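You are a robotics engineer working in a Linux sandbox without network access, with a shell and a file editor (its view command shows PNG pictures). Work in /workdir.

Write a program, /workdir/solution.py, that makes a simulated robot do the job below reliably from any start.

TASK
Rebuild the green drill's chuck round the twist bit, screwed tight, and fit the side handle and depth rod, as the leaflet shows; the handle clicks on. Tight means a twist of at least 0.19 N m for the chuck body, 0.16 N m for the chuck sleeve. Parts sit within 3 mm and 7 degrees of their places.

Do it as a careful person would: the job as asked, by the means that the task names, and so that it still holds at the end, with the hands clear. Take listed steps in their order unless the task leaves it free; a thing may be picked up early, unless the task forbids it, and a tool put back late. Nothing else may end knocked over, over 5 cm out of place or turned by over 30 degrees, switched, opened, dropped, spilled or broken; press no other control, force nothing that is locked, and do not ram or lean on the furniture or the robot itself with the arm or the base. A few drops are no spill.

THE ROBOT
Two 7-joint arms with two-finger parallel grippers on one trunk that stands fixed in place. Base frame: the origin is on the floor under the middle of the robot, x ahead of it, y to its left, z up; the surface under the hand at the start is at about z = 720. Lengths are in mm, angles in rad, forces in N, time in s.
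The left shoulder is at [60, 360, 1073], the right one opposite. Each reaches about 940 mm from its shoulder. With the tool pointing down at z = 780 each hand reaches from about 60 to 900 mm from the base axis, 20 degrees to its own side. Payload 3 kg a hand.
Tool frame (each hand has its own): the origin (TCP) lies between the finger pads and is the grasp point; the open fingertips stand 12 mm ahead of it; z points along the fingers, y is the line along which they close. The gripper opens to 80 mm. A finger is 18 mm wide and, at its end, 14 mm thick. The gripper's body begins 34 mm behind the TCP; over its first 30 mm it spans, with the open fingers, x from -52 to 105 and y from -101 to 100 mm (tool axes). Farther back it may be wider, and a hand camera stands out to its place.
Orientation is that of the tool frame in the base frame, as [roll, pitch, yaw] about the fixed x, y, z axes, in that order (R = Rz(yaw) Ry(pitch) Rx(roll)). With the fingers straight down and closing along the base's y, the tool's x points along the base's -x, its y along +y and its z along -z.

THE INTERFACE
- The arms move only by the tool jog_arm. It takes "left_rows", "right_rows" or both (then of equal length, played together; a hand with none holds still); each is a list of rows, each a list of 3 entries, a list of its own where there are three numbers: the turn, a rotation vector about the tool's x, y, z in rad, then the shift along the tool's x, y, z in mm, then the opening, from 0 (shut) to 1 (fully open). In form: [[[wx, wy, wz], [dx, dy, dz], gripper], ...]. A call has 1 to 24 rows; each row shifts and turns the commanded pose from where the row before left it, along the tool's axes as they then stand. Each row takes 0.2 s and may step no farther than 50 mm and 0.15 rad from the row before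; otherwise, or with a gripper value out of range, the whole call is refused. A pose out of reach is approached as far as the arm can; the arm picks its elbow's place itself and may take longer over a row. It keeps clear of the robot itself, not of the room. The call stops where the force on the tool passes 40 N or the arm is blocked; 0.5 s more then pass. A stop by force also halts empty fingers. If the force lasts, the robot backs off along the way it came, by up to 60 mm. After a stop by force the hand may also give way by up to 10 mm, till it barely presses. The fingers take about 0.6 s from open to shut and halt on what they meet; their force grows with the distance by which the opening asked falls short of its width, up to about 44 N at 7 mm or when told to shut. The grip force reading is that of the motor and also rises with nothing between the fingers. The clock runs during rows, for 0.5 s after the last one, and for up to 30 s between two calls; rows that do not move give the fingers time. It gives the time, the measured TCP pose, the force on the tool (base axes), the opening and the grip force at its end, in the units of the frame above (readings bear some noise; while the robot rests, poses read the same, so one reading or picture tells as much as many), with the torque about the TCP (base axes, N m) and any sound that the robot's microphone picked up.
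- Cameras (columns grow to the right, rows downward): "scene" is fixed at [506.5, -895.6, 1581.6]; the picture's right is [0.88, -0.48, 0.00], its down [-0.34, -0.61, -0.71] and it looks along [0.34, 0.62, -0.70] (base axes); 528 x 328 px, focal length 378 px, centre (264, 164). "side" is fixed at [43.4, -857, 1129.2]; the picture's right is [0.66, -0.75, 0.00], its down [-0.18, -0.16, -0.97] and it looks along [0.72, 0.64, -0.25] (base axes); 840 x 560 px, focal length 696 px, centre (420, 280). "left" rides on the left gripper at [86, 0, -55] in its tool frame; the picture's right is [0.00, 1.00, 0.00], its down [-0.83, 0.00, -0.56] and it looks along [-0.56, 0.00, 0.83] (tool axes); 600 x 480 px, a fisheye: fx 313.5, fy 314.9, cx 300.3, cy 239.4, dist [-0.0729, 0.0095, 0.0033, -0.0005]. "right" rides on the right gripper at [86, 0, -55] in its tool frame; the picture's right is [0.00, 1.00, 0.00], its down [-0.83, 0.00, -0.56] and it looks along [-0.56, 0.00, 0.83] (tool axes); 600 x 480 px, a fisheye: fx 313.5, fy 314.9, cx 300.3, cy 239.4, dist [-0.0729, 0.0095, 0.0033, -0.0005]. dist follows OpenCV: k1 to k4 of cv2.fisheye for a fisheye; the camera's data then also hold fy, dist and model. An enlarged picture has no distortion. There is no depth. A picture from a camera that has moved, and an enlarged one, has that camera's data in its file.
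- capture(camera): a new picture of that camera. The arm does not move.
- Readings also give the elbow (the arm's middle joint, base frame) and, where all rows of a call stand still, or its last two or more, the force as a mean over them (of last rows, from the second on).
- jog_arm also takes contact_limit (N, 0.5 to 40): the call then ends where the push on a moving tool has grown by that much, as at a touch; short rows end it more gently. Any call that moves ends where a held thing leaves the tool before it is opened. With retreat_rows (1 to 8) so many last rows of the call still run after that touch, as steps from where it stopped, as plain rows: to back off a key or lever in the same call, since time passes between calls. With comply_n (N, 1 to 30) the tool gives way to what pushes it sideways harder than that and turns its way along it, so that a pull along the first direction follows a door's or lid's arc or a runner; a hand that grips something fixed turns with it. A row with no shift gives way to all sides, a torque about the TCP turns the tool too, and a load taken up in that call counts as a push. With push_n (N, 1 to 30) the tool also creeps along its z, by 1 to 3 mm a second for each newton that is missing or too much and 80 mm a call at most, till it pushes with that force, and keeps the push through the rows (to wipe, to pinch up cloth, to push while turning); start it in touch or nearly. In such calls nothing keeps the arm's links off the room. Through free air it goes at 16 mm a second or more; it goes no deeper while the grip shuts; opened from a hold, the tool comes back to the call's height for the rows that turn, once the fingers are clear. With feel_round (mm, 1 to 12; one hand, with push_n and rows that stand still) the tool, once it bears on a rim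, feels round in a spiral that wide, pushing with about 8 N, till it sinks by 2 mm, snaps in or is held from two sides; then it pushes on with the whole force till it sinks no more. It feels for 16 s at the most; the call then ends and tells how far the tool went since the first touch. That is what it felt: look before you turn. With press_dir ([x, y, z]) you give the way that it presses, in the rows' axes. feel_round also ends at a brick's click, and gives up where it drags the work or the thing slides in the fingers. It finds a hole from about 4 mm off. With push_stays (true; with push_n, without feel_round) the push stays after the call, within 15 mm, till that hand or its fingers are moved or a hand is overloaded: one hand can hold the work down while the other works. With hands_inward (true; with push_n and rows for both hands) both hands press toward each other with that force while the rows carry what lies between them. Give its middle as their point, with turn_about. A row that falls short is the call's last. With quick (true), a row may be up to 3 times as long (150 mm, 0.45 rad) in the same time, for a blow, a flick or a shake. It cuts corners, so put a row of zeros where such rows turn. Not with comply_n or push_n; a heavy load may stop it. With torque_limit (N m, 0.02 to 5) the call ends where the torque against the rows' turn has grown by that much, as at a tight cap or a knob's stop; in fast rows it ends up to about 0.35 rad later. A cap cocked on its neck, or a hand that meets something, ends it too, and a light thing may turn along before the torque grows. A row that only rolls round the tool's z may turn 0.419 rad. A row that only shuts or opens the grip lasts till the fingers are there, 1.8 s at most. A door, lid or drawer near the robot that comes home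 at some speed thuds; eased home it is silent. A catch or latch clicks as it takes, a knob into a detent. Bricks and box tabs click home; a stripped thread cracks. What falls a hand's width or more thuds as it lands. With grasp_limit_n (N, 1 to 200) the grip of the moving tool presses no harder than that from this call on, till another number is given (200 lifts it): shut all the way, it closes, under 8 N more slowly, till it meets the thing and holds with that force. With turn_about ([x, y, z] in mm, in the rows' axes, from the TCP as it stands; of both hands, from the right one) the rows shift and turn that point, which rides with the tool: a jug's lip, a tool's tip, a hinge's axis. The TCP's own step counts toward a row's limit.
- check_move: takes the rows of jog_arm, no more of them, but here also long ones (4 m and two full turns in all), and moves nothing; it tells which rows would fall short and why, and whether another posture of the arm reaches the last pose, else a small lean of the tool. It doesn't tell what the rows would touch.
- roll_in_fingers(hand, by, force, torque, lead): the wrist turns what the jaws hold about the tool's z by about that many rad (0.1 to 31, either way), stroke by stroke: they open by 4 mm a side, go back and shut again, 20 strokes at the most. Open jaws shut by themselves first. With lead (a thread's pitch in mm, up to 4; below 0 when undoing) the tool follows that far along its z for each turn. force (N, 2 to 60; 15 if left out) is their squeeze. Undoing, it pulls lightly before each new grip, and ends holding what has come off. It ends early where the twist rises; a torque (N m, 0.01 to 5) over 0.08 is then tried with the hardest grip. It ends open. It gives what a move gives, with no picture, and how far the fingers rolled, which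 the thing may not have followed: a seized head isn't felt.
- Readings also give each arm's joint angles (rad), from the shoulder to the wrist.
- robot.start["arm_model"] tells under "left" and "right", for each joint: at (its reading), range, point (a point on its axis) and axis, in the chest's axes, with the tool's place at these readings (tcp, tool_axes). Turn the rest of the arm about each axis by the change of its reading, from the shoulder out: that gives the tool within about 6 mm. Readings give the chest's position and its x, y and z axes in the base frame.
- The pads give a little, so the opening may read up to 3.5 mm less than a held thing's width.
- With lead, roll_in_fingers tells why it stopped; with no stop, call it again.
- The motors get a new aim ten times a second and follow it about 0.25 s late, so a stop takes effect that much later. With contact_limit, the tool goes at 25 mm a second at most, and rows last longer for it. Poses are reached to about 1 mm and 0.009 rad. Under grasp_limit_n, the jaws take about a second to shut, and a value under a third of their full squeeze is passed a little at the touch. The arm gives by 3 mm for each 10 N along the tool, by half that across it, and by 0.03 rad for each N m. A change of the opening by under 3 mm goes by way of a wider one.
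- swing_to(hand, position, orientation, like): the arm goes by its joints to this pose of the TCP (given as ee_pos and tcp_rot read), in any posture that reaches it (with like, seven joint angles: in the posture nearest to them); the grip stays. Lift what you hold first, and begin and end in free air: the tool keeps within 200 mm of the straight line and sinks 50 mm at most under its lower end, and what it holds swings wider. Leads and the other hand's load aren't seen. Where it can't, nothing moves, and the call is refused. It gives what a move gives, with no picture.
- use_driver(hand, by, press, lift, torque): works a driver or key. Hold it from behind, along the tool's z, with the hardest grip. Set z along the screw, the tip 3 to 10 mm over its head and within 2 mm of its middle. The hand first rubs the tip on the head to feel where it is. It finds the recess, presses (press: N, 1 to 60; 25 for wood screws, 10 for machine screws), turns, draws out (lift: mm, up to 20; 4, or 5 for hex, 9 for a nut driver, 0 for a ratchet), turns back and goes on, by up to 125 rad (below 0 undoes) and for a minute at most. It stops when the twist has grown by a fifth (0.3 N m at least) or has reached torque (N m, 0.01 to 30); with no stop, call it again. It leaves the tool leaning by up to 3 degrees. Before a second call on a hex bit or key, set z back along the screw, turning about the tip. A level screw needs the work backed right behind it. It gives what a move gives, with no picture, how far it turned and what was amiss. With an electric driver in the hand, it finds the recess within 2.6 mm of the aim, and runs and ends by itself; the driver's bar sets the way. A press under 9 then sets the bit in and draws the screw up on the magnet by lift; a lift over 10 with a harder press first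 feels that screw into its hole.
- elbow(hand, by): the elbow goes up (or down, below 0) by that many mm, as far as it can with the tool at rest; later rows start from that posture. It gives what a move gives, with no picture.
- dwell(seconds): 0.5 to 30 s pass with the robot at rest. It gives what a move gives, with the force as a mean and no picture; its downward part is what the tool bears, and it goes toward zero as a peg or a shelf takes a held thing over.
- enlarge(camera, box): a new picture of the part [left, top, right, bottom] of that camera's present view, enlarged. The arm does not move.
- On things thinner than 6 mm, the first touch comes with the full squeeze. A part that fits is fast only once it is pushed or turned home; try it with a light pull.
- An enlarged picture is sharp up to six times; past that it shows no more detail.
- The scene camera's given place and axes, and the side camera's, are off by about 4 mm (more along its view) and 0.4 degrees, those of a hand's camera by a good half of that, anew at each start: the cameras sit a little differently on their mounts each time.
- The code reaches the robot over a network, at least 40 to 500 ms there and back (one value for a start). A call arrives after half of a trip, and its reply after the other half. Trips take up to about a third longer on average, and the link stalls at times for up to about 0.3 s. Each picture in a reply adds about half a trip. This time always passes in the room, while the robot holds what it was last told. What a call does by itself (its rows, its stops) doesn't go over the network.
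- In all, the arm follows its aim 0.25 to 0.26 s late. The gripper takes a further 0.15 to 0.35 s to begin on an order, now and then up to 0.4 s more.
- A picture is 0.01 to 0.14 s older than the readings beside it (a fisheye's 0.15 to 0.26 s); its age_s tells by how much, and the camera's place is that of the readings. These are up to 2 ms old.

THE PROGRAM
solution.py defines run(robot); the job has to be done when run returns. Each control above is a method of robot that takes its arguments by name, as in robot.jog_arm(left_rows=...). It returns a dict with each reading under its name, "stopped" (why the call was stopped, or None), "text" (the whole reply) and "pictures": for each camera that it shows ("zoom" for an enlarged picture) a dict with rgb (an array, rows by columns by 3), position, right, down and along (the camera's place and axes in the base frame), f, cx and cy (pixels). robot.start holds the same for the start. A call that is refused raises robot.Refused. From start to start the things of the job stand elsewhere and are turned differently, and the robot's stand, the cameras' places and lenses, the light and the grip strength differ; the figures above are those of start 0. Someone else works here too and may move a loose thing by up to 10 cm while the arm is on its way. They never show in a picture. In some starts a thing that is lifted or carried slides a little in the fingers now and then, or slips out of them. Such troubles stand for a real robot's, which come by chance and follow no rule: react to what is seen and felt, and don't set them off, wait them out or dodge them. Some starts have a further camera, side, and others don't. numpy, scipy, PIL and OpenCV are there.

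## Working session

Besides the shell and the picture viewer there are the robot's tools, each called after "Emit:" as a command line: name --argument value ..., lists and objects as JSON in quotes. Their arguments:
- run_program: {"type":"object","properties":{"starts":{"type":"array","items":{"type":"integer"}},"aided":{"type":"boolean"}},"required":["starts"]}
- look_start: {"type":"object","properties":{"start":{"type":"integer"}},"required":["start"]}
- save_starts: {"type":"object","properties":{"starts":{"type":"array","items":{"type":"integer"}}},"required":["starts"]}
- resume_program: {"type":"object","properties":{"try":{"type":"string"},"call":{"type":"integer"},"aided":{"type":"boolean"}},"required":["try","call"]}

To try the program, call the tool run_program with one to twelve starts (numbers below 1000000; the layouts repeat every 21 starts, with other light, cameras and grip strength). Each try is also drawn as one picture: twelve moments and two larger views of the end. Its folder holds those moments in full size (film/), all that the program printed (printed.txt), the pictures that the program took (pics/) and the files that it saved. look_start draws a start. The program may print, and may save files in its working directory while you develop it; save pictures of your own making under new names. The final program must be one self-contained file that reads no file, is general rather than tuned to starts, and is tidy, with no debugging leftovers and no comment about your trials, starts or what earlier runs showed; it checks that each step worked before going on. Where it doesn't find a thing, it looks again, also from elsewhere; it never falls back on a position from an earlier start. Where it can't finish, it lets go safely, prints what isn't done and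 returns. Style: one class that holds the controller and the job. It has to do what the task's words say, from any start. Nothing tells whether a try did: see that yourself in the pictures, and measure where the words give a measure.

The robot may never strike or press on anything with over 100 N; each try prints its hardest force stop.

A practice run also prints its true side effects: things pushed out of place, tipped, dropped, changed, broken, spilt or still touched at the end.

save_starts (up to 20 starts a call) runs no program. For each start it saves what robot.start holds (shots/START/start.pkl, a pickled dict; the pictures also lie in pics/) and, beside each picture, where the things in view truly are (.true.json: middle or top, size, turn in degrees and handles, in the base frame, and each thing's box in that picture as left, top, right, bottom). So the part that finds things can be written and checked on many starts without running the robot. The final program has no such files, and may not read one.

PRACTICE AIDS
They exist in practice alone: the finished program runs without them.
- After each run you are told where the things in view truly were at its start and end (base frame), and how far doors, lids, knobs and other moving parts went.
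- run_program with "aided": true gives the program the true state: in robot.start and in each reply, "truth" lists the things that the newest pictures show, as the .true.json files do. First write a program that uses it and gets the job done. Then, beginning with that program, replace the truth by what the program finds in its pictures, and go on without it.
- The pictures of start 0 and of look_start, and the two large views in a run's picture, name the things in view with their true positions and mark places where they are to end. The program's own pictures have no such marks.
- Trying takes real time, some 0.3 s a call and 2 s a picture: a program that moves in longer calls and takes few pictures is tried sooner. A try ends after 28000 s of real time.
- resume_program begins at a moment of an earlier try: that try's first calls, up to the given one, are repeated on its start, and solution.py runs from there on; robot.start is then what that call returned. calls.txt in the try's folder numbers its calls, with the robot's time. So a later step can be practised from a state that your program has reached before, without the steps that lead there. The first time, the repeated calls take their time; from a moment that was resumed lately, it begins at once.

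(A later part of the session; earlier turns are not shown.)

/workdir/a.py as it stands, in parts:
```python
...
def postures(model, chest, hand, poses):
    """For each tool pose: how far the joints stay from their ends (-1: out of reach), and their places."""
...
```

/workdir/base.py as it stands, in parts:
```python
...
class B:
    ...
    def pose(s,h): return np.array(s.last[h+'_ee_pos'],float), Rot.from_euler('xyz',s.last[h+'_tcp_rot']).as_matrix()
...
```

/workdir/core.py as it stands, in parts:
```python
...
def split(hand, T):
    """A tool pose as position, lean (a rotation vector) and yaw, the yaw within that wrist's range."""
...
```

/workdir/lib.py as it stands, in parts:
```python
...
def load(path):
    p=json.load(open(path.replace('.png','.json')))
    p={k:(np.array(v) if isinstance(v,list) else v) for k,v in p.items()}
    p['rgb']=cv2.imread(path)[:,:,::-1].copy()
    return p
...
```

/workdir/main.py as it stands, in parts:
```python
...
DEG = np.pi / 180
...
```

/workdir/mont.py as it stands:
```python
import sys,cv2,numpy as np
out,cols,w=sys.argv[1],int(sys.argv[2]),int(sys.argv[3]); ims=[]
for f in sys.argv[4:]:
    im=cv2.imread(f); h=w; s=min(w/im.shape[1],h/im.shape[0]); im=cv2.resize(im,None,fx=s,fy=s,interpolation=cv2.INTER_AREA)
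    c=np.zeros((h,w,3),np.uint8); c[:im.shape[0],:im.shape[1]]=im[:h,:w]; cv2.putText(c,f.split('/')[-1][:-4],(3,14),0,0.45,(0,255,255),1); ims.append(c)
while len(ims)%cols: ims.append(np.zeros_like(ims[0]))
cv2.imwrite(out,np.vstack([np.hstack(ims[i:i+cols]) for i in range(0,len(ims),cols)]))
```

```bash
cd /workdir; sed -n '545,568p;575p;580p;601p;620p' runs/034_start68/log.txt | cut -c1-260; ls runs/034_start68/ov | grep -E "^0(55|56|57|59|61)"; for r in runs/028_start*; do echo $r; grep -E "insert<set_sleeve|refit_hold SLEEVE" $r/log.txt | cut -c1-200; grep -A3 "insert<set_sleeve" $r/log.txt | grep "press<" | cut -c1-200; done
```

```text
#543 t=1345.0 travel<side_views  right=17 p=[580.2 -261.0 1141.7] F=[0.1 -0.5 0.0] Mz=0.01 w=79.6  
  fit 545 side_views BODY [ 779.72 -129.83  944.43] yaw11.9 tilt0.0 share=0.76 err[-0.3  0.2 -0.1] true yaw-108.0 tilt0 z[944.0, 977.0]
  fit 547 refit_hold BIT [ 656.41 -130.22 1012.07] yaw152.1 tilt0.6 share=0.83 err[ 1.   0.6 -0.4] true yaw13.0 tilt0 z[1013.0, 1106.0]
  fit 547 refit_hold BIT [ 656.85 -129.48 1011.58] yaw152.1 tilt1.4 share=0.88 err[ 1.1  0.7 -0.9] true yaw13.0 tilt0 z[1013.0, 1106.0]
  fit 547 refit_hold BIT [ 656.31 -130.42 1009.36] yaw152.1 tilt0.4 share=0.78 err[ 1.   0.5 -3.1] true yaw13.0 tilt0 z[1013.0, 1106.0]
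  fit 547 refit_hold BIT [ 656.26 -130.54 1003.84] yaw152.1 tilt0.3 share=0.72 err[ 1.   0.5 -8.7] true yaw13.0 tilt0 z[1013.0, 1106.0]
  fit 547 refit_hold BIT [ 656.55 -130.17  999.81] yaw152.0 tilt0.6 share=0.74 err[  1.1   0.6 -12.7] true yaw13.0 tilt0 z[1013.0, 1106.0]
  fit 547 refit_hold BIT [ 656.62 -130.31  997.93] yaw152.0 tilt0.7 share=0.73 err[  1.    0.6 -14.6] true yaw13.0 tilt0 z[1013.0, 1106.0]
  fit 547 refit_hold BIT [ 656.77 -130.4   992.22] yaw152.0 tilt0.9 share=0.67 err[  1.    0.6 -20.3] true yaw13.0 tilt0 z[1013.0, 1106.0]
  fit 547 refit_hold BIT [ 657.16 -130.04  989.01] yaw152.1 tilt1.2 share=0.67 err[  1.2   0.8 -23.5] true yaw13.0 tilt0 z[1013.0, 1106.0]
#548 t=1353.6 travel<park  right=17 p=[480.3 -380.3 1034.5] F=[0.8 0.0 -0.2] Mz=-0.01 w=79.6  
#549 t=1356.5 travel<carry  left=5 p=[767.0 -124.2 1068.3] F=[0.0 -0.3 0.6] Mz=-0.03 w=4.5  
#550 t=1358.6 settle<insert  left=2 cl=8 p=[770.3 -123.1 1061.3] F=[1.0 -0.4 0.1] Mz=-0.01 w=4.5  
#551 t=1360.5 settle<insert  left=1 cl=8 p=[769.0 -125.8 1058.1] F=[-0.2 0.7 -0.2] Mz=0.0 w=4.5  
#552 t=1361.7 settle<insert  left=1 cl=8 p=[769.3 -123.6 1057.7] F=[-1.1 -0.1 -1.2] Mz=0.0 w=4.5  
#553 t=1362.8 settle<insert  left=1 cl=8 p=[769.0 -124.3 1058.7] F=[-0.2 0.1 -0.5] Mz=0.0 w=4.5  
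#554 t=1366.4 insert<fit_bit  left=20 cl=3 p=[769.2 -124.8 1036.8] F=[1.2 1.1 0.0] Mz=0.01 w=4.5  stopped in row 13: CONTACT
#555 t=1368.1 press<insert  left=4 push_n=8 p=[769.4 -124.8 1028.7] F=[-0.3 2.2 1.0] Mz=0.07 w=4.5  
#556 t=1386.1 press<insert  left=4 push_n=8 feel_round=3 p=[769.7 -126.1 1019.3] F=[3.0 3.2 7.6] Mz=0.04 w=4.6  the left tool went since the first touch: [0.8 -1.1 -2.8]
#557 t=1387.9 press<fit_bit  left=4 push_n=10 p=[769.4 -126.4 1019.3] F=[1.6 5.2 9.8] Mz=0.06 w=4.6  
#558 t=1390.2 grip<let_go  left=1 grasp_limit_n=200 p=[769.6 -125.9 1019.4] F=[0.2 0.7 0.8] Mz=-0.01 w=22.3  
#559 t=1391.9 lift<let_go  left=3 p=[768.8 -127.6 1032.1] F=[-0.2 -0.1 -0.8] Mz=-0.03 w=22.3  
  fit 561 sits BIT [ 780.04 -130.15  963.36] yaw151.9 tilt0.1 share=0.77 err[ 0.  -0.3  0.9] true yaw22.0 tilt0 z[962.0, 1055.0]
  plan chuck sleeve right grip 0 at [ 705. -433.  739.  -52.    0.    0.   90.] to [ 781. -135.  979.   51.   11.   -0.  -78.] True 1.13 0.79 cpu1.8
  fit 569 take SLEEVE [ 704.87 -438.27  719.92] yaw90.0 tilt0.0 share=0.83 err[-0.1 -0.3 -0.1] true yaw64.0 tilt0 z[720.0, 756.0]
  fit 575 refit_hold SLEEVE [ 705.28 -437.97  765.41] yaw90.0 tilt0.1 share=0.99 err[ 0.3 -0.9 -0.6] true yaw64.0 tilt0 z[766.0, 802.0]
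  fit 596 refit_hold SLEEVE [ 656.32 -129.89 1066.2 ] yaw-78.5 tilt0.4 share=0.93 err[0.3 0.2 0.2] true yaw-101.0 tilt0 z[1066.0, 1102.0]
  fit 615 refit_hold SLEEVE [ 655.28 -130.45 1064.36] yaw-88.6 tilt0.4 share=0.98 err[0.3 0.7 0.4] true yaw-110.0 tilt0 z[1064.0, 1100.0]
0561_sits_BIT0.jpg
0569_take_SLEEVE0.jpg
0575_refit_hold_SLEEVE0.jpg
0596_refit_hold_SLEEVE0.jpg
0615_refit_hold_SLEEVE0.jpg
runs/028_start60
  fit 450 refit_hold SLEEVE [ 674.28 -279.34  765.59] yaw130.1 tilt0.4 share=0.91 err[ 0.2 -0.2 -0.4] true yaw107.0 tilt0 z[766.0, 802.0]
#457 t=1118.3 insert<set_sleeve  right=21 cl=3 p=[780.1 -135.4 994.9] F=[0.5 1.0 -2.4] Mz=0.01 w=41.9  stopped in row 14: CONTACT
#458 t=1119.8 press<insert  right=4 push_n=8 p=[780.4 -135.7 982.8] F=[1.1 1.9 -0.2] Mz=0.02 w=41.9  
runs/028_start63
  fit 428 refit_hold SLEEVE [ 701.32 -511.17  766.38] yaw70.1 tilt0.2 share=1.00 err[ 0.4 -0.2 -0.6] true yaw-21.0 tilt0 z[767.0, 803.0]
#440 t=1129.3 insert<set_sleeve  right=21 cl=3 p=[780.4 -133.6 978.9] F=[0.2 -1.0 -0.8] Mz=0.02 w=42.7  stopped in row 21: CONTACT
runs/028_start64
  fit 276 refit_hold SLEEVE [ 637.57 -166.38  764.7 ] yaw-79.9 tilt0.3 share=0.98 err[-0.4  0.5 -0.3] true yaw-172.0 tilt0 z[765.0, 801.0]
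#281 t=652.0 insert<set_sleeve  right=22 cl=3 p=[780.4 -34.4 988.4] F=[0.0 -0.6 -1.8] Mz=0.0 w=42.3  stopped in row 17: CONTACT
#282 t=653.5 press<insert  right=4 push_n=8 p=[780.5 -34.4 980.3] F=[4.8 1.3 -1.4] Mz=-0.04 w=42.3  
runs/028_start68
  fit 281 refit_hold SLEEVE [ 703.59 -437.5   764.34] yaw90.4 tilt0.1 share=0.98 err[ 0.6 -0.5 -0.7] true yaw64.0 tilt0 z[765.0, 801.0]
#289 t=739.7 insert<set_sleeve  right=21 cl=3 p=[781.1 -134.8 979.3] F=[0.2 0.4 -0.1] Mz=0.03 w=42.2  stopped in row 21: CONTACT
runs/028_start69
  fit 256 refit_hold SLEEVE [ 632.85 -138.39  764.53] yaw-89.6 tilt0.5 share=0.93 err[-0.   0.6  0.5] true yaw-134.0 tilt0 z[764.0, 800.0]
#263 t=595.1 insert<set_sleeve  right=21 cl=3 p=[781.0 -135.0 979.2] F=[0.3 0.1 0.1] Mz=-0.05 w=41.9  stopped in row 20: CONTACT
runs/028_start71
  fit 420 refit_hold SLEEVE [702.81  20.62 763.4 ] yaw140.0 tilt1.4 share=0.20 err[ 3.5 -3.  -0.6] true yaw-69.0 tilt0 z[764.0, 800.0]
  fit 420 refit_hold SLEEVE [701.6   21.54 772.8 ] yaw139.7 tilt0.6 share=0.28 err[ 2.4 -2.4  8.8] true yaw-69.0 tilt0 z[764.0, 800.0]
  fit 420 refit_hold SLEEVE [702.26  20.95 763.94] yaw139.7 tilt6.0 share=0.68 err[ 1.8 -1.8 -0.2] true yaw-69.0 tilt0 z[764.0, 800.0]
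  fit 420 refit_hold SLEEVE [702.15  21.07 760.98] yaw139.6 tilt0.5 share=0.23 err[ 3.2 -3.  -3. ] true yaw-69.0 tilt0 z[764.0, 800.0]
  fit 420 refit_hold SLEEVE [703.2   20.38 759.28] yaw139.9 tilt6.9 share=0.35 err[ 2.5 -2.3 -4.8] true yaw-69.0 tilt0 z[764.0, 800.0]
  fit 420 refit_hold SLEEVE [702.15  20.84 756.57] yaw139.5 tilt4.7 share=0.31 err[ 2.  -2.2 -7.5] true yaw-69.0 tilt0 z[764.0, 800.0]
  fit 420 refit_hold SLEEVE [701.96  21.71 755.09] yaw140.0 tilt3.3 share=0.27 err[ 2.1 -1.8 -8.9] true yaw-69.0 tilt0 z[764.0, 800.0]
  fit 420 refit_hold SLEEVE [702.08  21.08 749.18] yaw139.6 tilt3.0 share=0.27 err[  2.4  -2.3 -14.8] true yaw-69.0 tilt0 z[764.0, 800.0]
  fit 420 refit_hold SLEEVE [703.46  19.75 742.06] yaw140.1 tilt4.7 share=0.20 err[  3.4  -3.2 -22. ] true yaw-69.0 tilt0 z[764.0, 800.0]
  fit 420 refit_hold SLEEVE [701.59  21.57 772.75] yaw139.7 tilt0.6 share=0.27 err[ 2.4 -2.4  8.8] true yaw-69.0 tilt0 z[764.0, 800.0]
  fit 420 refit_hold SLEEVE [701.43  21.76 763.69] yaw139.8 tilt4.1 share=0.67 err[ 1.4 -1.4 -0.4] true yaw-69.0 tilt0 z[764.0, 800.0]
  fit 420 refit_hold SLEEVE [701.32  21.75 763.67] yaw139.7 tilt4.0 share=0.68 err[ 1.4 -1.4 -0.4] true yaw-69.0 tilt0 z[764.0, 800.0]
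  fit 420 refit_hold SLEEVE [699.66  23.09 763.4 ] yaw139.6 tilt0.5 share=0.93 err[ 0.6 -0.8 -0.6] true yaw-69.0 tilt0 z[764.0, 800.0]
  fit 420 refit_hold SLEEVE [703.69  18.76 756.78] yaw139.8 tilt14.9 share=0.43 err[ 1.5 -1.9 -7.8] true yaw-69.0 tilt0 z[764.0, 800.0]
  fit 420 refit_hold SLEEVE [703.88  19.17 756.04] yaw139.8 tilt15.0 share=0.34 err[ 1.5 -1.7 -8.6] true yaw-69.0 tilt0 z[764.0, 800.0]
  fit 420 refit_hold SLEEVE [696.29  26.23 749.22] yaw139.7 tilt24.9 share=0.32 err[  3.1  -2.7 -16.4] true yaw-69.0 tilt0 z[764.0, 800.0]
  fit 420 refit_hold SLEEVE [705.17  18.33 746.8 ] yaw139.7 tilt23.7 share=0.20 err[  0.8  -0.9 -18.7] true yaw-69.0 tilt0 z[764.0, 800.0]
  fit 444 refit_hold SLEEVE [660.99  35.82 764.94] yaw-139.2 tilt0.5 share=0.88 err[ 0.8 -0.2 -1.1] true yaw-71.0 tilt0 z[766.0, 802.0]
  fit 444 refit_hold SLEEVE [660.04  35.19 775.45] yaw-139.2 tilt5.4 share=0.19 err[1.3 0.3 9.4] true yaw-71.0 tilt0 z[766.0, 802.0]
  fit 444 refit_hold SLEEVE [660.26  35.61 764.98] yaw-139.1 tilt0.9 share=0.87 err[ 0.5 -0.3 -1. ] true yaw-71.0 tilt0 z[766.0, 802.0]
  fit 444 refit_hold SLEEVE [660.99  35.82 764.94] yaw-139.2 tilt0.5 share=0.88 err[ 0.8 -0.2 -1.1] true yaw-71.0 tilt0 z[766.0, 802.0]
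  fit 444 refit_hold SLEEVE [660.99  35.82 764.94] yaw-139.1 tilt0.5 share=0.88 err[ 0.8 -0.2 -1.1] true yaw-71.0 tilt0 z[766.0, 802.0]
  fit 444 refit_hold SLEEVE [661.01  35.84 764.95] yaw-139.1 tilt0.5 share=0.88 err[ 0.9 -0.1 -1.1] true yaw-71.0 tilt0 z[766.0, 802.0]
  fit 444 refit_hold SLEEVE [660.28  35.79 750.11] yaw-139.1 tilt4.2 share=0.19 err[  1.4   0.5 -15.9] true yaw-71.0 tilt0 z[766.0, 802.0]
  fit 444 refit_hold SLEEVE [659.92  35.24 748.91] yaw-139.2 tilt5.5 share=0.17 err[  1.3   0.3 -17.2] true yaw-71.0 tilt0 z[766.0, 802.0]
  fit 444 refit_hold SLEEVE [659.6   34.74 747.98] yaw-139.2 tilt6.6 share=0.19 err[  1.2   0.1 -18.1] true yaw-71.0 tilt0 z[766.0, 802.0]
#452 t=1284.1 insert<set_sleeve  left=21 cl=3 p=[775.4 -31.6 992.3] F=[-1.2 0.1 -1.2] Mz=0.0 w=42.1  stopped in row 15: CONTACT
#453 t=1285.8 press<insert  left=4 push_n=8 p=[775.6 -32.1 978.7] F=[3.0 -2.8 -4.3] Mz=-0.01 w=42.1  
runs/028_start74
  fit 301 refit_hold SLEEVE [ 701.34 -425.48  764.82] yaw90.1 tilt0.4 share=0.94 err[ 0.2 -0.4 -0.2] true yaw-42.0 tilt0 z[765.0, 801.0]
  fit 323 refit_hold SLEEVE [616.48 -79.04 786.49] yaw-70.5 tilt90.0 share=0.94 err[-0.3  0.3 -0.5] true yaw-61.0 tilt90 z[757.0, 817.0]
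#333 t=841.1 insert<set_sleeve  left=21 cl=3 p=[774.8 -129.9 991.5] F=[0.9 -0.3 -1.0] Mz=-0.06 w=41.7  stopped in row 14: CONTACT
#334 t=842.7 press<insert  left=4 push_n=8 p=[775.0 -130.5 978.4] F=[2.5 -0.7 -0.2] Mz=0.01 w=41.7  
runs/028_start77
  fit 301 refit_hold SLEEVE [ 653.8  -234.86  810.34] yaw-30.2 tilt0.1 share=0.95 err[-0.2  0.2  0.3] true yaw-113.0 tilt0 z[810.0, 846.0]
#307 t=662.5 insert<set_sleeve  right=22 cl=3 p=[780.4 -133.1 995.2] F=[0.1 0.1 -2.1] Mz=0.0 w=42.2  stopped in row 13: CONTACT
#308 t=664.0 press<insert  right=4 push_n=8 p=[780.7 -133.8 985.3] F=[0.8 -2.8 -0.2] Mz=0.0 w=42.2  
#309 t=668.3 press<insert  right=4 push_n=8 feel_round=3 p=[781.2 -134.5 978.8] F=[-1.3 -0.4 0.5] Mz=-0.01 w=42.2  the right tool went since the first touch: [0.1 0.0 0.0] | stopped in row 4: it sank 
```

```bash
cd /workdir; cat > tt.py <<'E'
import sys,pickle
run=sys.argv[1]; names=sys.argv[2].split(',')
for n in map(int,sys.argv[3:]):
    try: nm,kw,r=pickle.load(open(f'runs/{run}/rec/{n:04d}.pkl','rb'))
    except Exception as e: print(n,e); continue
    print(n,nm,r.get('right_ee_pos'),r.get('left_ee_pos'))
    for t in r.get('truth') or []:
        if any(k in t['name'] for k in names): print('   ',t['name'],t['centre'],t['yaw'],t['tilt'],t['foot_top_z'])
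E
python tt.py 034_start68 sleeve,jaw,bit,handle 583 585 587 595 603 604 614; python mont.py tmp/m.png 2 600 runs/034_start68/ov/0575* runs/034_start68/ov/0596* runs/034_start68/ov/0615* runs/034_start68/ov/0561*
```

```text
583 jog_arm [781.0, -134.7, 984.2] [479.8, 379.7, 1033.9]
    chuck jaw [788.0, -128.0, 978.0] 12.0 0 [962.0, 994.0]
    chuck jaw [774.0, -124.0, 978.0] 132.0 0 [962.0, 994.0]
    chuck jaw [778.0, -138.0, 978.0] -108.0 0 [962.0, 994.0]
    lacing twist bit [780.0, -130.0, 1009.0] 22.0 0 [962.0, 1055.0]
    side handle [780.0, -85.0, 933.0] -90.0 0 [918.0, 948.0]
    chuck sleeve [780.0, -130.0, 978.0] -101.0 0 [960.0, 996.0]
585 jog_arm [781.0, -134.7, 984.2] [479.7, 379.7, 1034.0]
    chuck jaw [788.0, -128.0, 978.0] 12.0 0 [962.0, 994.0]
    chuck jaw [774.0, -124.0, 978.0] 132.0 0 [962.0, 994.0]
    chuck jaw [778.0, -138.0, 978.0] -108.0 0 [962.0, 994.0]
    lacing twist bit [780.0, -130.0, 1009.0] 22.0 0 [962.0, 1055.0]
    side handle [780.0, -85.0, 933.0] -90.0 0 [918.0, 948.0]
    chuck sleeve [780.0, -130.0, 978.0] -101.0 0 [960.0, 996.0]
587 jog_arm [782.0, -133.8, 1000.5] [479.7, 379.7, 1033.9]
    chuck jaw [788.0, -128.0, 978.0] 12.0 0 [962.0, 994.0]
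    chuck jaw [774.0, -124.0, 978.0] 132.0 0 [962.0, 994.0]
    chuck jaw [778.0, -138.0, 978.0] -108.0 0 [962.0, 994.0]
    lacing twist bit [780.0, -130.0, 1009.0] 22.0 0 [962.0, 1055.0]
    side handle [780.0, -85.0, 933.0] -90.0 0 [918.0, 948.0]
    chuck sleeve [781.0, -129.0, 994.0] -101.0 0 [976.0, 1012.0]
595 dwell [657.3, -134.6, 1090.8] [479.7, 379.7, 1034.0]
    chuck jaw [788.0, -128.0, 978.0] 12.0 0 [962.0, 994.0]
    chuck jaw [774.0, -124.0, 978.0] 132.0 0 [962.0, 994.0]
    chuck jaw [778.0, -138.0, 978.0] -108.0 0 [962.0, 994.0]
    lacing twist bit [780.0, -130.0, 1009.0] 22.0 0 [962.0, 1055.0]
    side handle [780.0, -85.0, 933.0] -90.0 0 [918.0, 948.0]
    chuck sleeve [656.0, -130.0, 1084.0] -101.0 0 [1066.0, 1102.0]
603 jog_arm [780.2, -134.5, 989.4] [479.4, 379.6, 1034.1]
    chuck jaw [788.0, -128.0, 978.0] 12.0 0 [962.0, 994.0]
    chuck jaw [774.0, -124.0, 978.0] 132.0 0 [962.0, 994.0]
    chuck jaw [778.0, -138.0, 978.0] -108.0 0 [962.0, 994.0]
    lacing twist bit [780.0, -130.0, 1009.0] 22.0 0 [962.0, 1055.0]
    side handle [780.0, -85.0, 933.0] -90.0 0 [918.0, 948.0]
    chuck sleeve [780.0, -130.0, 978.0] -110.0 0 [960.0, 996.0]
604 jog_arm [780.1, -134.5, 989.4] [479.7, 379.7, 1034.0]
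    chuck jaw [788.0, -128.0, 978.0] 12.0 0 [962.0, 994.0]
    chuck jaw [774.0, -124.0, 978.0] 132.0 0 [962.0, 994.0]
    chuck jaw [778.0, -138.0, 978.0] -108.0 0 [962.0, 994.0]
    lacing twist bit [780.0, -130.0, 1009.0] 22.0 0 [962.0, 1055.0]
    side handle [780.0, -85.0, 933.0] -90.0 0 [918.0, 948.0]
    chuck sleeve [780.0, -130.0, 978.0] -110.0 0 [960.0, 996.0]
614 dwell [655.5, -135.0, 1093.6] [479.7, 379.5, 1034.0]
    chuck jaw [788.0, -128.0, 978.0] 12.0 0 [962.0, 994.0]
    chuck jaw [774.0, -124.0, 978.0] 132.0 0 [962.0, 994.0]
    chuck jaw [778.0, -138.0, 978.0] -108.0 0 [962.0, 994.0]
    lacing twist bit [780.0, -130.0, 1009.0] 22.0 0 [962.0, 1055.0]
    side handle [780.0, -85.0, 933.0] -90.0 0 [918.0, 948.0]
    chuck sleeve [655.0, -131.0, 1082.0] -110.0 0 [1064.0, 1100.0]
```

View /workdir/tmp/m.png

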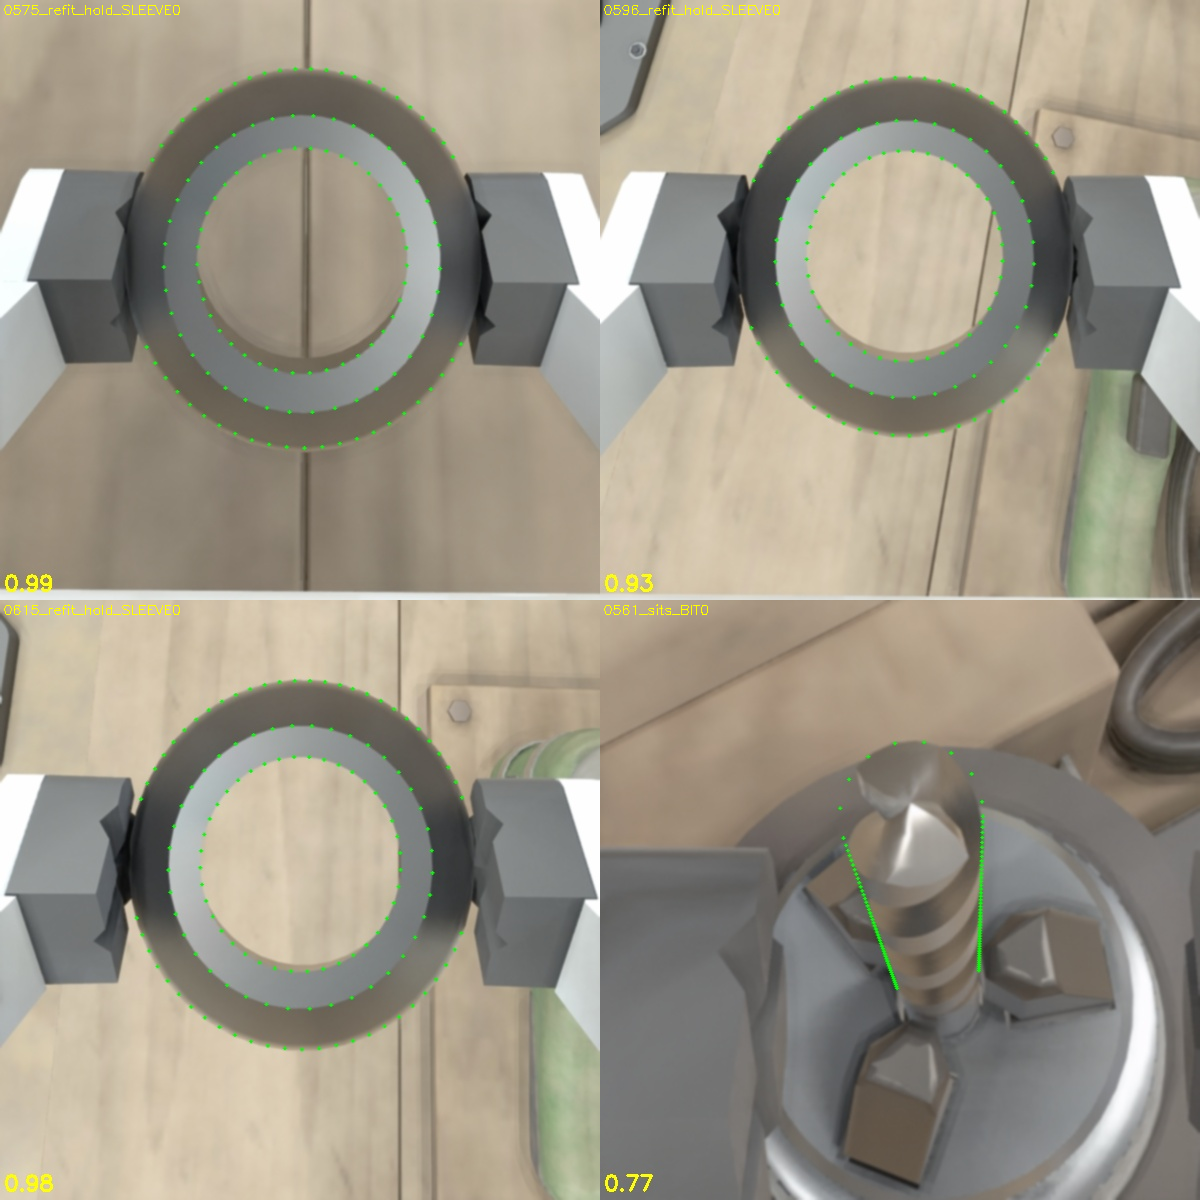

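```bash
cd /workdir; grep -v "  fit" runs/034_start77/log.txt | awk '/^#7[6-9][0-9] |^#8[0-9][0-9] |^>>> (7[6-9]|8)[0-9]|plan depth/' | cut -c1-330 | head -70
```

```text
  plan depth rod left grip 3 at [820.  79. 834. -36. -21.   0. -60.] to [ 769. -170. 1016.   -0.  -41.    0.   -0.] True 0.48 0.69 cpu4.9
  plan depth rod right grip 9 at [ 644. -227.  733.    0.    0.    0.  -80.] to [600.  70. 733.   0.   0.   0.  88.] False 1.29 1.20 cpu7.9
  plan depth rod left grip 8 at [602. 111. 735. -30.   1.   0. -92.] to [ 769. -172. 1010.   11.  -62.    0. -170.] True 1.66 1.17 cpu2.2
#760 t=1719.8 lift<let_go  left=4 p=[578.7 57.7 767.0] F=[0.6 0.1 -0.7] Mz=0.02 w=27.5  
  plan depth rod right grip 4 at [578.  56. 735. -26. -15.   0. 120.] to [ 774. -179. 1010.   55.  -32.    0.   60.] True 1.32 0.85 cpu2.2
#761 t=1726.5 travel<park  left=18 p=[480.2 380.4 1034.8] F=[0.4 0.7 -0.3] Mz=-0.01 w=27.5 cpu2.4 
#762 t=1731.2 park<travel swing_to hand=left p=[479.8 380.1 1033.4] F=[-0.1 0.2 0.6] Mz=-0.01 w=27.5  
#763 t=1736.9 travel<take  right=24 p=[566.9 10.0 794.9] F=[0.2 0.9 -0.4] Mz=0.0 w=27.8  
#764 t=1738.8 travel<take  right=6 p=[579.1 56.2 767.9] F=[-1.2 0.6 0.7] Mz=0.0 w=27.8  
#768 t=1741.9 settle<take  right=2 cl=8 p=[576.7 57.9 766.9] F=[-0.1 -0.1 0.2] Mz=0.02 w=27.8  
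#769 t=1743.8 take<fetch  right=6 cl=5 p=[577.2 57.7 738.9] F=[-0.1 -0.8 0.5] Mz=0.01 w=27.8  
#770 t=1746.2 take<fetch  right=8 cl=2 p=[576.0 57.9 735.0] F=[0.2 0.6 0.2] Mz=-0.03 w=27.8  stopped in row 8: CONTACT
#771 t=1747.4 grip<take  right=1 grasp_limit_n=200 p=[576.1 57.9 735.0] F=[0.3 -0.6 -0.1] Mz=-0.02 w=4.9  
#772 t=1749.1 fetch<fit_rod  right=5 p=[575.6 58.0 780.5] F=[-1.9 0.2 -0.5] Mz=-0.04 w=4.9  
#773 t=1756.1 travel<carry  right=24 p=[642.0 -161.0 883.6] F=[-0.1 0.2 0.5] Mz=-0.02 w=4.9  
#774 t=1759.2 travel<carry  right=8 p=[649.7 -180.3 849.1] F=[0.5 0.9 -0.3] Mz=-0.02 w=4.9  
#775 t=1761.8 travel<carry  right=8 p=[650.3 -180.1 1056.7] F=[0.3 0.9 -0.3] Mz=0.01 w=4.9  
#776 t=1766.2 travel<side_views  left=17 p=[523.8 -95.6 1098.7] F=[0.3 -0.4 0.5] Mz=-0.01 w=79.9  
#782 t=1776.4 travel<park  left=17 p=[483.0 379.7 1033.1] F=[0.4 0.0 -0.4] Mz=0.0 w=79.9 cpu3.5 
#783 t=1778.9 travel<carry  right=5 p=[715.5 -178.4 1056.0] F=[0.6 0.8 -0.1] Mz=0.0 w=4.9  
>>> 783 Trouble: the right hand fell short of its aim.
#784 t=1782.2 travel<carry  right=6 p=[648.6 -179.7 1055.7] F=[0.1 0.2 -0.3] Mz=0.03 w=4.9  
#785 t=1786.6 travel<side_views  left=17 p=[526.1 -93.7 1095.4] F=[0.6 0.0 -0.2] Mz=-0.02 w=79.9  
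#791 t=1795.7 travel<park  left=17 p=[479.4 379.2 1032.5] F=[-0.1 -0.1 -0.6] Mz=0.01 w=79.9 cpu2.5 
#792 t=1798.4 travel<carry  right=5 p=[770.4 -180.3 1055.7] F=[0.2 -0.2 -0.5] Mz=0.01 w=4.9  
>>> 792 Trouble: the depth rod does not go in (induced).
#793 t=1803.2 travel<carry  right=22 p=[648.8 -180.4 1054.8] F=[-0.4 0.8 0.6] Mz=0.0 w=4.9  
>>> 793 Trouble: the right hand fell short of its aim.
#794 t=1805.9 travel<carry  right=24 p=[645.0 -157.9 1023.1] F=[0.1 0.7 -0.8] Mz=0.02 w=4.9  
#795 t=1808.5 travel<carry  right=10 p=[665.8 -105.7 985.1] F=[0.4 -0.1 -0.4] Mz=0.01 w=4.9  
>>> 795 Trouble: the right hand fell short of its aim.
#796 t=1812.5 travel<carry  right=24 p=[633.6 -41.4 913.2] F=[-0.8 -0.2 -0.6] Mz=-0.02 w=4.9  
#797 t=1813.4 travel<carry  right=9 p=[633.6 -39.3 911.9] F=[0.6 0.1 -0.5] Mz=-0.01 w=4.9  
>>> 797 Trouble: the right hand fell short of its aim.
#798 t=1815.3 travel<carry  right=24 p=[631.8 -39.4 907.7] F=[-0.2 0.0 -0.3] Mz=0.01 w=4.9  
#799 t=1816.6 travel<carry  right=6 p=[631.2 -38.8 900.6] F=[-0.3 0.6 -0.6] Mz=0.05 w=4.9  
>>> 799 Trouble: the right hand fell short of its aim.
#800 t=1818.8 travel<carry  right=24 p=[627.9 -38.5 893.7] F=[0.4 -0.4 -0.4] Mz=0.02 w=4.9  
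#801 t=1820.4 travel<carry  right=5 p=[627.8 -38.9 886.8] F=[-0.2 0.1 0.2] Mz=0.0 w=4.9  
>>> 801 Trouble: the right hand fell short of its aim.
#802 t=1824.2 travel<carry  right=24 p=[621.6 -5.9 851.2] F=[-0.8 0.2 -0.2] Mz=0.0 w=4.9  
#803 t=1825.3 travel<carry  right=8 p=[623.2 -4.7 850.4] F=[-0.4 -1.4 0.0] Mz=0.02 w=4.9  
>>> 803 Trouble: the right hand fell short of its aim.
#804 t=1827.2 travel<carry  right=24 p=[627.9 -7.2 861.5] F=[0.1 1.0 -0.1] Mz=0.01 w=4.9  
#805 t=1828.1 travel<carry  right=14 p=[628.0 -7.7 860.2] F=[-0.7 -0.6 0.6] Mz=0.02 w=4.9  
>>> 805 Trouble: the right hand fell short of its aim.
#806 t=1830.0 travel<carry  right=24 p=[631.2 -9.5 870.7] F=[1.3 0.3 0.2] Mz=0.02 w=4.9  
#807 t=1830.9 travel<carry  right=14 p=[630.6 -10.3 869.7] F=[0.1 -0.9 0.0] Mz=-0.02 w=4.9  
>>> 807 Trouble: the right hand fell short of its aim.
#808 t=1832.5 travel<carry  right=17 p=[627.8 -6.8 864.3] F=[0.0 0.8 0.3] Mz=0.02 w=4.9  
>>> 808 Trouble: the right hand fell short of its aim.
>>> 808 Not fitted: depth rod; the right hand fell short of its aim.
```

```bash
cd /workdir; grep -v "  fit" runs/034_start69/log.txt | awk '/^#51[0-9] |^#52[0-5] |^>>> |plan twist|force on the tool/' | cut -c1-300 | head -60; echo; grep -v "  fit" runs/034_start68/log.txt | awk '/^#50[5-9] |^#51[0-7] |plan twist|force on the tool/' | cut -c1-300
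```

```text
>>> 43 Trouble: the side handle does not go in (induced).
>>> 48 Trouble: the side handle does not go in (induced).
>>> 53 Trouble: the side handle does not go in (induced).
>>> 175 Trouble: the chuck jaw does not go in (induced).
>>> 179 Trouble: the chuck jaw does not go in (induced).
>>> 183 Trouble: the chuck jaw does not go in (induced).
>>> 229 Trouble: the chuck jaw slipped (induced).
#243 t=512.4 drag<fetch  right=8 push_n=4 p=[669.4 -71.0 741.3] F=[0.3 0.6 -0.4] Mz=0.0 w=80.0  stopped in row 4: the force on the tool passed its limit at 40 N (the readings are from after the stop); the commanded pose is now the measured one
>>> 244 Trouble: the chuck jaw had to be drawn into the open.
>>> 269 Trouble: the chuck jaw had to be moved into the open.
  plan twist bit left grip 0 at [824. 132. 801. -30. -18.   0. -60.] to [ 778. -129. 1037.   -9.  -34.    0.  -15.] True 0.41 0.40 cpu3.7
>>> 366 Trouble: the twist bit slipped (induced).
>>> 383 Trouble: the twist bit had to be drawn into the open.
  plan twist bit right grip 11 at [ 673. -163.  733.    0.    0.    0.   -0.] to [575.   5. 733.   0.   0.   0. -23.] False 1.89 1.72 cpu10.9
>>> 408 Trouble: the twist bit slipped out of the fingers.
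  plan twist bit left grip 11 at [707. -52. 735. -26. -15.   0. -60.] to [611.  68. 735.  -7. -29.   0. -13.] False 2.58 2.37 cpu11.5
>>> 428 Trouble: the twist bit does not come between the fingers.
  plan twist bit left grip 11 at [714. -50. 735. -26. -15.   0. -60.] to [613.  42. 735. -30.   0.   0. -90.] False 2.16 1.87 cpu12.6
#448 t=1007.5 grip<take  left=1 grasp_limit_n=200 p=[713.2 -47.6 740.8] F=[-0.3 -0.8 0.4] Mz=0.05 w=0.0  stopped in row 1: the force on the tool passed its limit at 40 N (the readings are from after the stop); the commanded pose is now the measured one
>>> 448 Trouble: the twist bit does not come between the fingers.
  plan twist bit right grip 11 at [712. -52. 735. -26. -15.   0. -60.] to [601.  33. 735.  -1. -30.   0.  -3.] False 2.63 1.64 cpu12.7
>>> 469 Trouble: the twist bit does not come between the fingers.
  plan twist bit left grip 11 at [707. -26. 735. -30.  -5.   0. -80.] to [624.  71. 735. -30.  -1.   0. -87.] False 1.47 1.27 cpu11.7
>>> 495 Trouble: the twist bit had to be moved into the open.
  plan twist bit right grip 3 at [624.   4. 735.  52.   4.  -0. -85.] to [ 771. -137. 1032.   22.  -31.    0.   35.] True 1.70 0.43 cpu1.8
#512 t=1151.2 settle<take  right=2 cl=8 p=[623.9 2.1 766.5] F=[0.9 -0.6 0.6] Mz=0.01 w=27.7  
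#513 t=1153.0 take<fetch  right=6 cl=5 p=[623.4 1.4 739.1] F=[-0.1 -0.2 -0.3] Mz=-0.01 w=27.7  
#514 t=1155.2 take<fetch  right=9 cl=2 p=[624.8 1.7 734.7] F=[-0.4 -0.4 0.2] Mz=-0.01 w=27.7  stopped in row 8: CONTACT
#515 t=1156.4 grip<take  right=1 grasp_limit_n=200 p=[624.8 1.7 734.7] F=[0.6 -0.5 0.0] Mz=0.0 w=4.5  
#516 t=1158.0 fetch<fit_bit  right=5 p=[623.8 1.8 779.7] F=[-0.8 0.1 0.6] Mz=-0.02 w=4.5  
#517 t=1165.5 travel<carry  right=24 p=[638.3 -94.8 933.7] F=[0.5 -0.1 -0.1] Mz=-0.02 w=4.5 cpu2.1 
#518 t=1169.9 travel<carry  right=18 p=[645.3 -137.6 850.2] F=[-0.7 -1.0 -1.1] Mz=-0.03 w=4.5  
#519 t=1172.7 travel<carry  right=9 p=[644.4 -137.5 1077.7] F=[-0.2 0.0 0.1] Mz=0.02 w=4.5  
#520 t=1176.4 travel<side_views  left=15 p=[543.2 -9.5 1138.8] F=[-0.1 -0.6 0.0] Mz=0.01 w=79.9  
>>> 520 Trouble: the left hand fell short of its aim.
#521 t=1180.4 travel<park  left=15 p=[481.9 381.1 1032.0] F=[-0.1 0.7 -0.5] Mz=0.0 w=79.9  
#522 t=1184.7 travel<carry  right=17 p=[643.1 -127.5 1079.5] F=[0.1 0.6 0.1] Mz=-0.02 w=4.5  
#523 t=1190.5 travel<side_views  left=24 p=[706.6 80.2 1140.8] F=[-0.5 0.3 -0.3] Mz=0.05 w=79.9  
#524 t=1191.5 travel<side_views  left=2 p=[710.8 74.9 1143.5] F=[0.9 0.8 0.5] Mz=0.02 w=79.9  
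>>> 649 Trouble: the depth rod slipped (induced).
>>> 667 Trouble: the depth rod had to be drawn into the open.
>>> 693 Trouble: the depth rod had to be moved into the open.
>>> 732 Trouble: the depth rod does not go in (induced).
>>> 741 Trouble: the depth rod does not go in (induced).
>>> 750 Trouble: the depth rod does not go in (induced).
>>> 782 Trouble: the depth rod does not go in (induced).
>>> 790 Trouble: the depth rod does not go in (induced).
>>> 800 Not fitted: depth rod; the depth rod does not go in (induced).

#239 t=548.0 take<fetch  left=3 cl=5 p=[775.5 130.7 768.9] F=[-0.1 -0.5 1.5] Mz=0.0 w=31.3  stopped in row 3: the force on the tool passed its limit at 40 N (the readings are from after the stop); the commanded pose is now the measured one
  plan twist bit left grip 0 at [824. 132. 800. -27. -23.   0. -50.] to [ 778. -129. 1037.  -11.  -33.    0.  -18.] True 0.41 0.40 cpu3.7
  plan twist bit left grip 4 at [ 652.   -4.  735.   29.   -5.    0. -101.] to [ 768. -128. 1027.   -8.  -59.    0.   -8.] True 1.53 0.83 cpu2.1
#506 t=1229.8 travel<take  left=11 p=[651.4 -5.3 766.8] F=[-0.7 -0.1 0.0] Mz=-0.03 w=28.6 cpu2.7 
#509 t=1233.0 settle<take  left=1 cl=8 p=[655.1 -5.6 767.0] F=[-0.4 0.7 -0.2] Mz=0.01 w=28.6  
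#510 t=1235.1 take<fetch  left=6 cl=5 p=[655.3 -5.9 738.9] F=[0.4 -0.4 -0.1] Mz=-0.03 w=28.6  
#511 t=1237.6 take<fetch  left=8 cl=2 p=[655.1 -4.9 735.2] F=[-0.2 0.6 0.3] Mz=0.02 w=28.6  stopped in row 8: CONTACT
#512 t=1239.1 grip<take  left=1 grasp_limit_n=200 p=[655.7 -3.9 735.6] F=[-0.1 -1.3 0.9] Mz=-0.02 w=4.4  
#513 t=1240.9 fetch<fit_bit  left=5 p=[655.9 -4.8 779.8] F=[0.3 -0.1 -0.9] Mz=0.0 w=4.4  
#514 t=1258.0 travel<carry  left=24 p=[620.6 -63.9 861.9] F=[0.2 0.5 0.6] Mz=0.0 w=4.5 cpu11.4 
#515 t=1263.9 travel<carry  left=21 p=[643.2 -127.6 808.3] F=[-1.1 -0.2 -0.3] Mz=0.02 w=4.5  
#516 t=1277.4 travel<carry  left=23 p=[645.0 -123.3 919.7] F=[0.7 2.2 -0.1] Mz=-0.13 w=0.0 cpu10.8 stopped in row 10: the held thing left the tool; the commanded pose is now the measured one
#517 t=1279.2 grip<back_off  left=1 grasp_limit_n=200 p=[643.7 -124.9 917.3] F=[0.5 0.7 -1.2] Mz=0.0 w=9.8  
  plan twist bit left grip 10 at [600. -91. 735. -18. -24.   0. -38.] to [ 769. -124. 1027.  -28.  -53.    0. -208.] True 1.28 1.00 cpu1.7
```

```bash
cd /workdir; cat > tj.py <<'E'
import sys,pickle,numpy as np
from dev import *
run=sys.argv[1]; h=sys.argv[2]
st=pickle.load(open(f'runs/{run}/rec/start.pkl','rb'))
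print(np.array(st['arm_model'][h]['range']).T)
for n in map(int,sys.argv[3:]):
    nm,kw,r=pickle.load(open(f'runs/{run}/rec/{n:04d}.pkl','rb'))
    T=pose(r[h+'_ee_pos'],Rot.from_euler('xyz',r[h+'_tcp_rot']).as_matrix())
    print(n,nm,np.round(split(h,T)/([1]*3+[DEG]*4)),r[h+'_joint angles'],r[h+'_elbow'],postures(st['arm_model'][h],st['chest position'],h,[T])[0], [l[:200] for l in r['text'].split('\n') if not l.startswith(('time','left_','right_','chest','stops so'))])
E
python tj.py 034_start77 right 763 772 773 774 775 783 784 792 793 794 795 796 797 799 803 808; python tj.py 034_start69 left 519 520 521 524;  python tj.py 034_start68 left 513 514 515 516
```

```text
[[-2.86 -1.73 -2.86  0.1  -2.86 -0.58 -3.65]
 [ 2.86  1.73  2.86  3.04  2.86  3.12  2.08]]
763 jog_arm [567.  10. 795. -24. -13.   0. 107.] [0.511, 0.73, 0.243, 1.763, -0.808, 0.944, -0.592] [288.9, -210.2, 1255.0] [1.17] ["right joints allow a turn about the tool's z of: [3.665, -3.142]"]
772 jog_arm [576.  58. 780. -26. -16.   0. 123.] [0.586, 0.866, 0.253, 1.564, -0.853, 1.049, -0.822] [290.9, -180.1, 1216.5] [1.14] ["right joints allow a turn about the tool's z of: [3.665, -2.967]"]
773 jog_arm [ 642. -161.  884.   48.  -30.    0.   64.] [-0.724, 0.949, 0.771, 2.073, -1.478, -0.347, 0.094] [316.3, -510.0, 1210.8] [0.84] ["right joints allow a turn about the tool's z of: [5.061, -3.84]"]
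774 jog_arm [ 650. -180.  849.   55.  -32.    0.   59.] [-0.806, 1.203, 0.815, 1.904, -1.819, -0.368, 0.344] [319.2, -544.4, 1133.7] [0.86] ["right joints allow a turn about the tool's z of: [1.745, -4.887]"]
775 jog_arm [ 650. -180. 1057.   54.  -32.    0.   60.] [-0.771, 0.67, 0.878, 1.826, -2.128, -0.579, 1.145] [275.5, -480.0, 1286.2] [0.77] ["right joints allow a turn about the tool's z of: [0.873, -5.236]"]
783 jog_arm [ 716. -178. 1056.   54.  -32.    0.   59.] [-0.677, 0.958, 1.07, 1.384, -2.857, -0.579, 1.78] [322.3, -479.9, 1222.5] [0.98] ['right hand out of reach, approached as far as the arm can: row 3 (row 3: joint 5, 6 at its end (1 is at the shoulder); short by 13.0 mm and 0.0 rad)', "right joints allow a turn about the tool's z of: [0.349, -5.411]"]
784 jog_arm [ 649. -180. 1056.   47.  -42.    0.   49.] [-1.033, 0.81, 1.269, 1.923, -2.58, -0.222, 1.588] [253.4, -528.6, 1274.3] [0.74] ["right joints allow a turn about the tool's z of: [5.76, -5.411]"]
792 jog_arm [ 770. -180. 1056.   48.  -40.    0.   50.] [-0.422, 0.866, 0.661, 1.239, -2.424, -0.578, 1.642] [338.5, -428.3, 1225.5] [0.9] ["right joints allow a turn about the tool's z of: [0.349, -5.585]"]
793 jog_arm [ 649. -180. 1055.   53.  -26.    0.   64.] [-0.841, 0.857, 1.166, 1.644, -2.861, -0.567, 1.756] [291.5, -503.1, 1258.2] [0.79] ['right hand out of reach, approached as far as the arm can: row 13 (row 13: joint 5, 6 at its end (1 is at the shoulder); short by 3.0 mm and 0.07 rad)', "right joints allow a turn about the tool's z of: [0.349, -5.236]"]
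794 jog_arm [ 645. -158. 1023.   50.  -23.    0.   50.] [-0.716, 0.827, 1.045, 1.625, -2.836, -0.571, 2.016] [303.3, -476.7, 1260.0] [0.79] ['right hand out of reach, approached as far as the arm can: row 8 (row 8: joint 5, 6, 7 at its end (1 is at the shoulder); short by 8.0 mm and 0.087 rad)', "right joints allow a turn about the tool's z of: [0.175, -5.585]"]
795 jog_arm [ 666. -106.  985.   40.  -28.    0.   18.] [-0.183, 0.607, 0.379, 1.689, -2.143, -0.51, 2.091] [303.2, -375.2, 1288.2] [0.77] ["right joints allow a turn about the tool's z of: [0.0, -6.283]"]
796 jog_arm [634. -41. 913.  18. -24.   0.  53.] [0.735, 0.703, -0.459, 1.52, -2.37, -0.567, 2.087] [280.3, -212.6, 1269.0] [0.57] ['right hand out of reach, approached as far as the arm can: row 14 (row 14: joint 6, 7 at its end (1 is at the shoulder); short by 12.0 mm and 0.105 rad)', "right joints allow a turn about the tool's z of: [0.0, -6.109]"]
797 jog_arm [634. -39. 912.  18. -24.   0.  54.] [0.731, 0.703, -0.452, 1.522, -2.37, -0.56, 2.072] [280.3, -212.6, 1269.0] [0.57] ['right hand out of reach, approached as far as the arm can: row 1 (row 1: joint 6, 7 at its end (1 is at the shoulder); short by 9.0 mm and 0.07 rad)', "right joints allow a turn about the tool's z of: [0.0, -5.934]"]
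799 jog_arm [631. -39. 901.  18. -24.   0.  46.] [0.805, 0.73, -0.559, 1.567, -2.213, -0.564, 2.091] [274.7, -200.6, 1263.4] [0.54] ['right hand out of reach, approached as far as the arm can: row 3 (row 3: joint 6, 7 at its end (1 is at the shoulder); short by 4.0 mm and 0.052 rad)', "right joints allow a turn about the tool's z of: [0.0, -6.109]"]
803 jog_arm [623.  -5. 850.   8. -25.   0.  77.] [0.935, 0.918, -0.574, 1.34, -2.594, -0.576, 2.056] [270.4, -156.2, 1210.1] [0.59] ['right hand out of reach, approached as far as the arm can: row 2 (row 2: joint 6, 7 at its end (1 is at the shoulder); short by 6.0 mm and 0.052 rad)', "right joints allow a turn about the tool's z of: [0.0, -5.76]"]
808 jog_arm [628.  -7. 864.   7. -27.   0.  76.] [0.965, 0.901, -0.614, 1.356, -2.588, -0.569, 2.068] [260.1, -148.7, 1213.7] [0.59] ['right hand out of reach, approached as far as the arm can: row 3 (row 3: joint 6, 7 at its end (1 is at the shoulder); short by 7.0 mm and 0.052 rad)', "right joints allow a turn about the tool's z of: [0.0, -5.76]"]
[[-2.86 -1.73 -2.86  0.1  -2.86 -0.58 -3.65]
 [ 2.86  1.73  2.86  3.04  2.86  3.12  2.08]]
519 jog_arm [ 478.  380. 1032.   -0.   -0.    0.    0.] [-0.098, -0.344, 0.047, 2.546, 0.026, 0.935, -0.07] [33.8, 354.2, 1397.6] [0.43] ["right joints allow a turn about the tool's z of: [2.793, -2.793]"]
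520 jog_arm [ 543.  -10. 1139.  -17.  -17.    0.  -43.] [0.291, -0.059, 0.347, 2.096, 0.115, 0.689, -0.185] [105.7, 314.9, 1392.4] [0.88] ['left hand out of reach, approached as far as the arm can: row 14 (row 14: the arm would meet the other arm; short by 11.0 mm and 0.017 rad)', "left joints allow a turn about the tool's z of: [2.269, 0.0]"]
521 jog_arm [ 482.  381. 1032.   -0.   -0.    0.   -0.] [-0.08, -0.333, 0.028, 2.536, 0.016, 0.935, -0.072] [37.4, 355.7, 1396.1] [0.44] ["left joints allow a turn about the tool's z of: [4.363, -2.269]"]
524 jog_arm [ 711.   75. 1144.  -24.    6.    0. -104.] [0.15, 0.501, 0.209, 1.243, 0.339, 1.386, -1.55] [279.1, 308.3, 1311.5] [0.77] ["left joints allow a turn about the tool's z of: [2.443, -3.665]"]
[[-2.86 -1.73 -2.86  0.1  -2.86 -0.58 -3.65]
 [ 2.86  1.73  2.86  3.04  2.86  3.12  2.08]]
513 jog_arm [ 656.   -5.  780.   30.   -5.    0. -100.] [0.564, 1.026, 0.143, 1.23, -0.627, 1.23, -0.78] [320.1, 186.0, 1167.4] [0.79] ["left joints allow a turn about the tool's z of: [2.967, -3.316]"]
514 jog_arm [621. -64. 862.  11. -31.   0. -57.] [0.752, 0.658, -0.051, 1.747, -0.881, 0.628, 0.429] [250.0, 186.0, 1275.0] [1.] ["left joints allow a turn about the tool's z of: [4.189, -2.793]"]
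515 jog_arm [ 643. -128.  808.   -9.  -59.    0.   -8.] [1.566, 1.386, -1.018, 1.724, 0.063, -0.188, 1.276] [131.7, 42.1, 1089.0] [0.15] ["left joints allow a turn about the tool's z of: [6.109, -1.92]"]
516 jog_arm [ 645. -123.  920.  -23.  -51.    0.  -26.] [1.34, 0.906, -0.82, 1.857, -0.321, -0.356, 0.96] [185.4, 102.2, 1224.1] [0.17] ["left joints allow a turn about the tool's z of: [5.76, -2.967]", 'stopped in row 10 (left hand): the held thing left the tool; the commanded pose is now the measured one']
```

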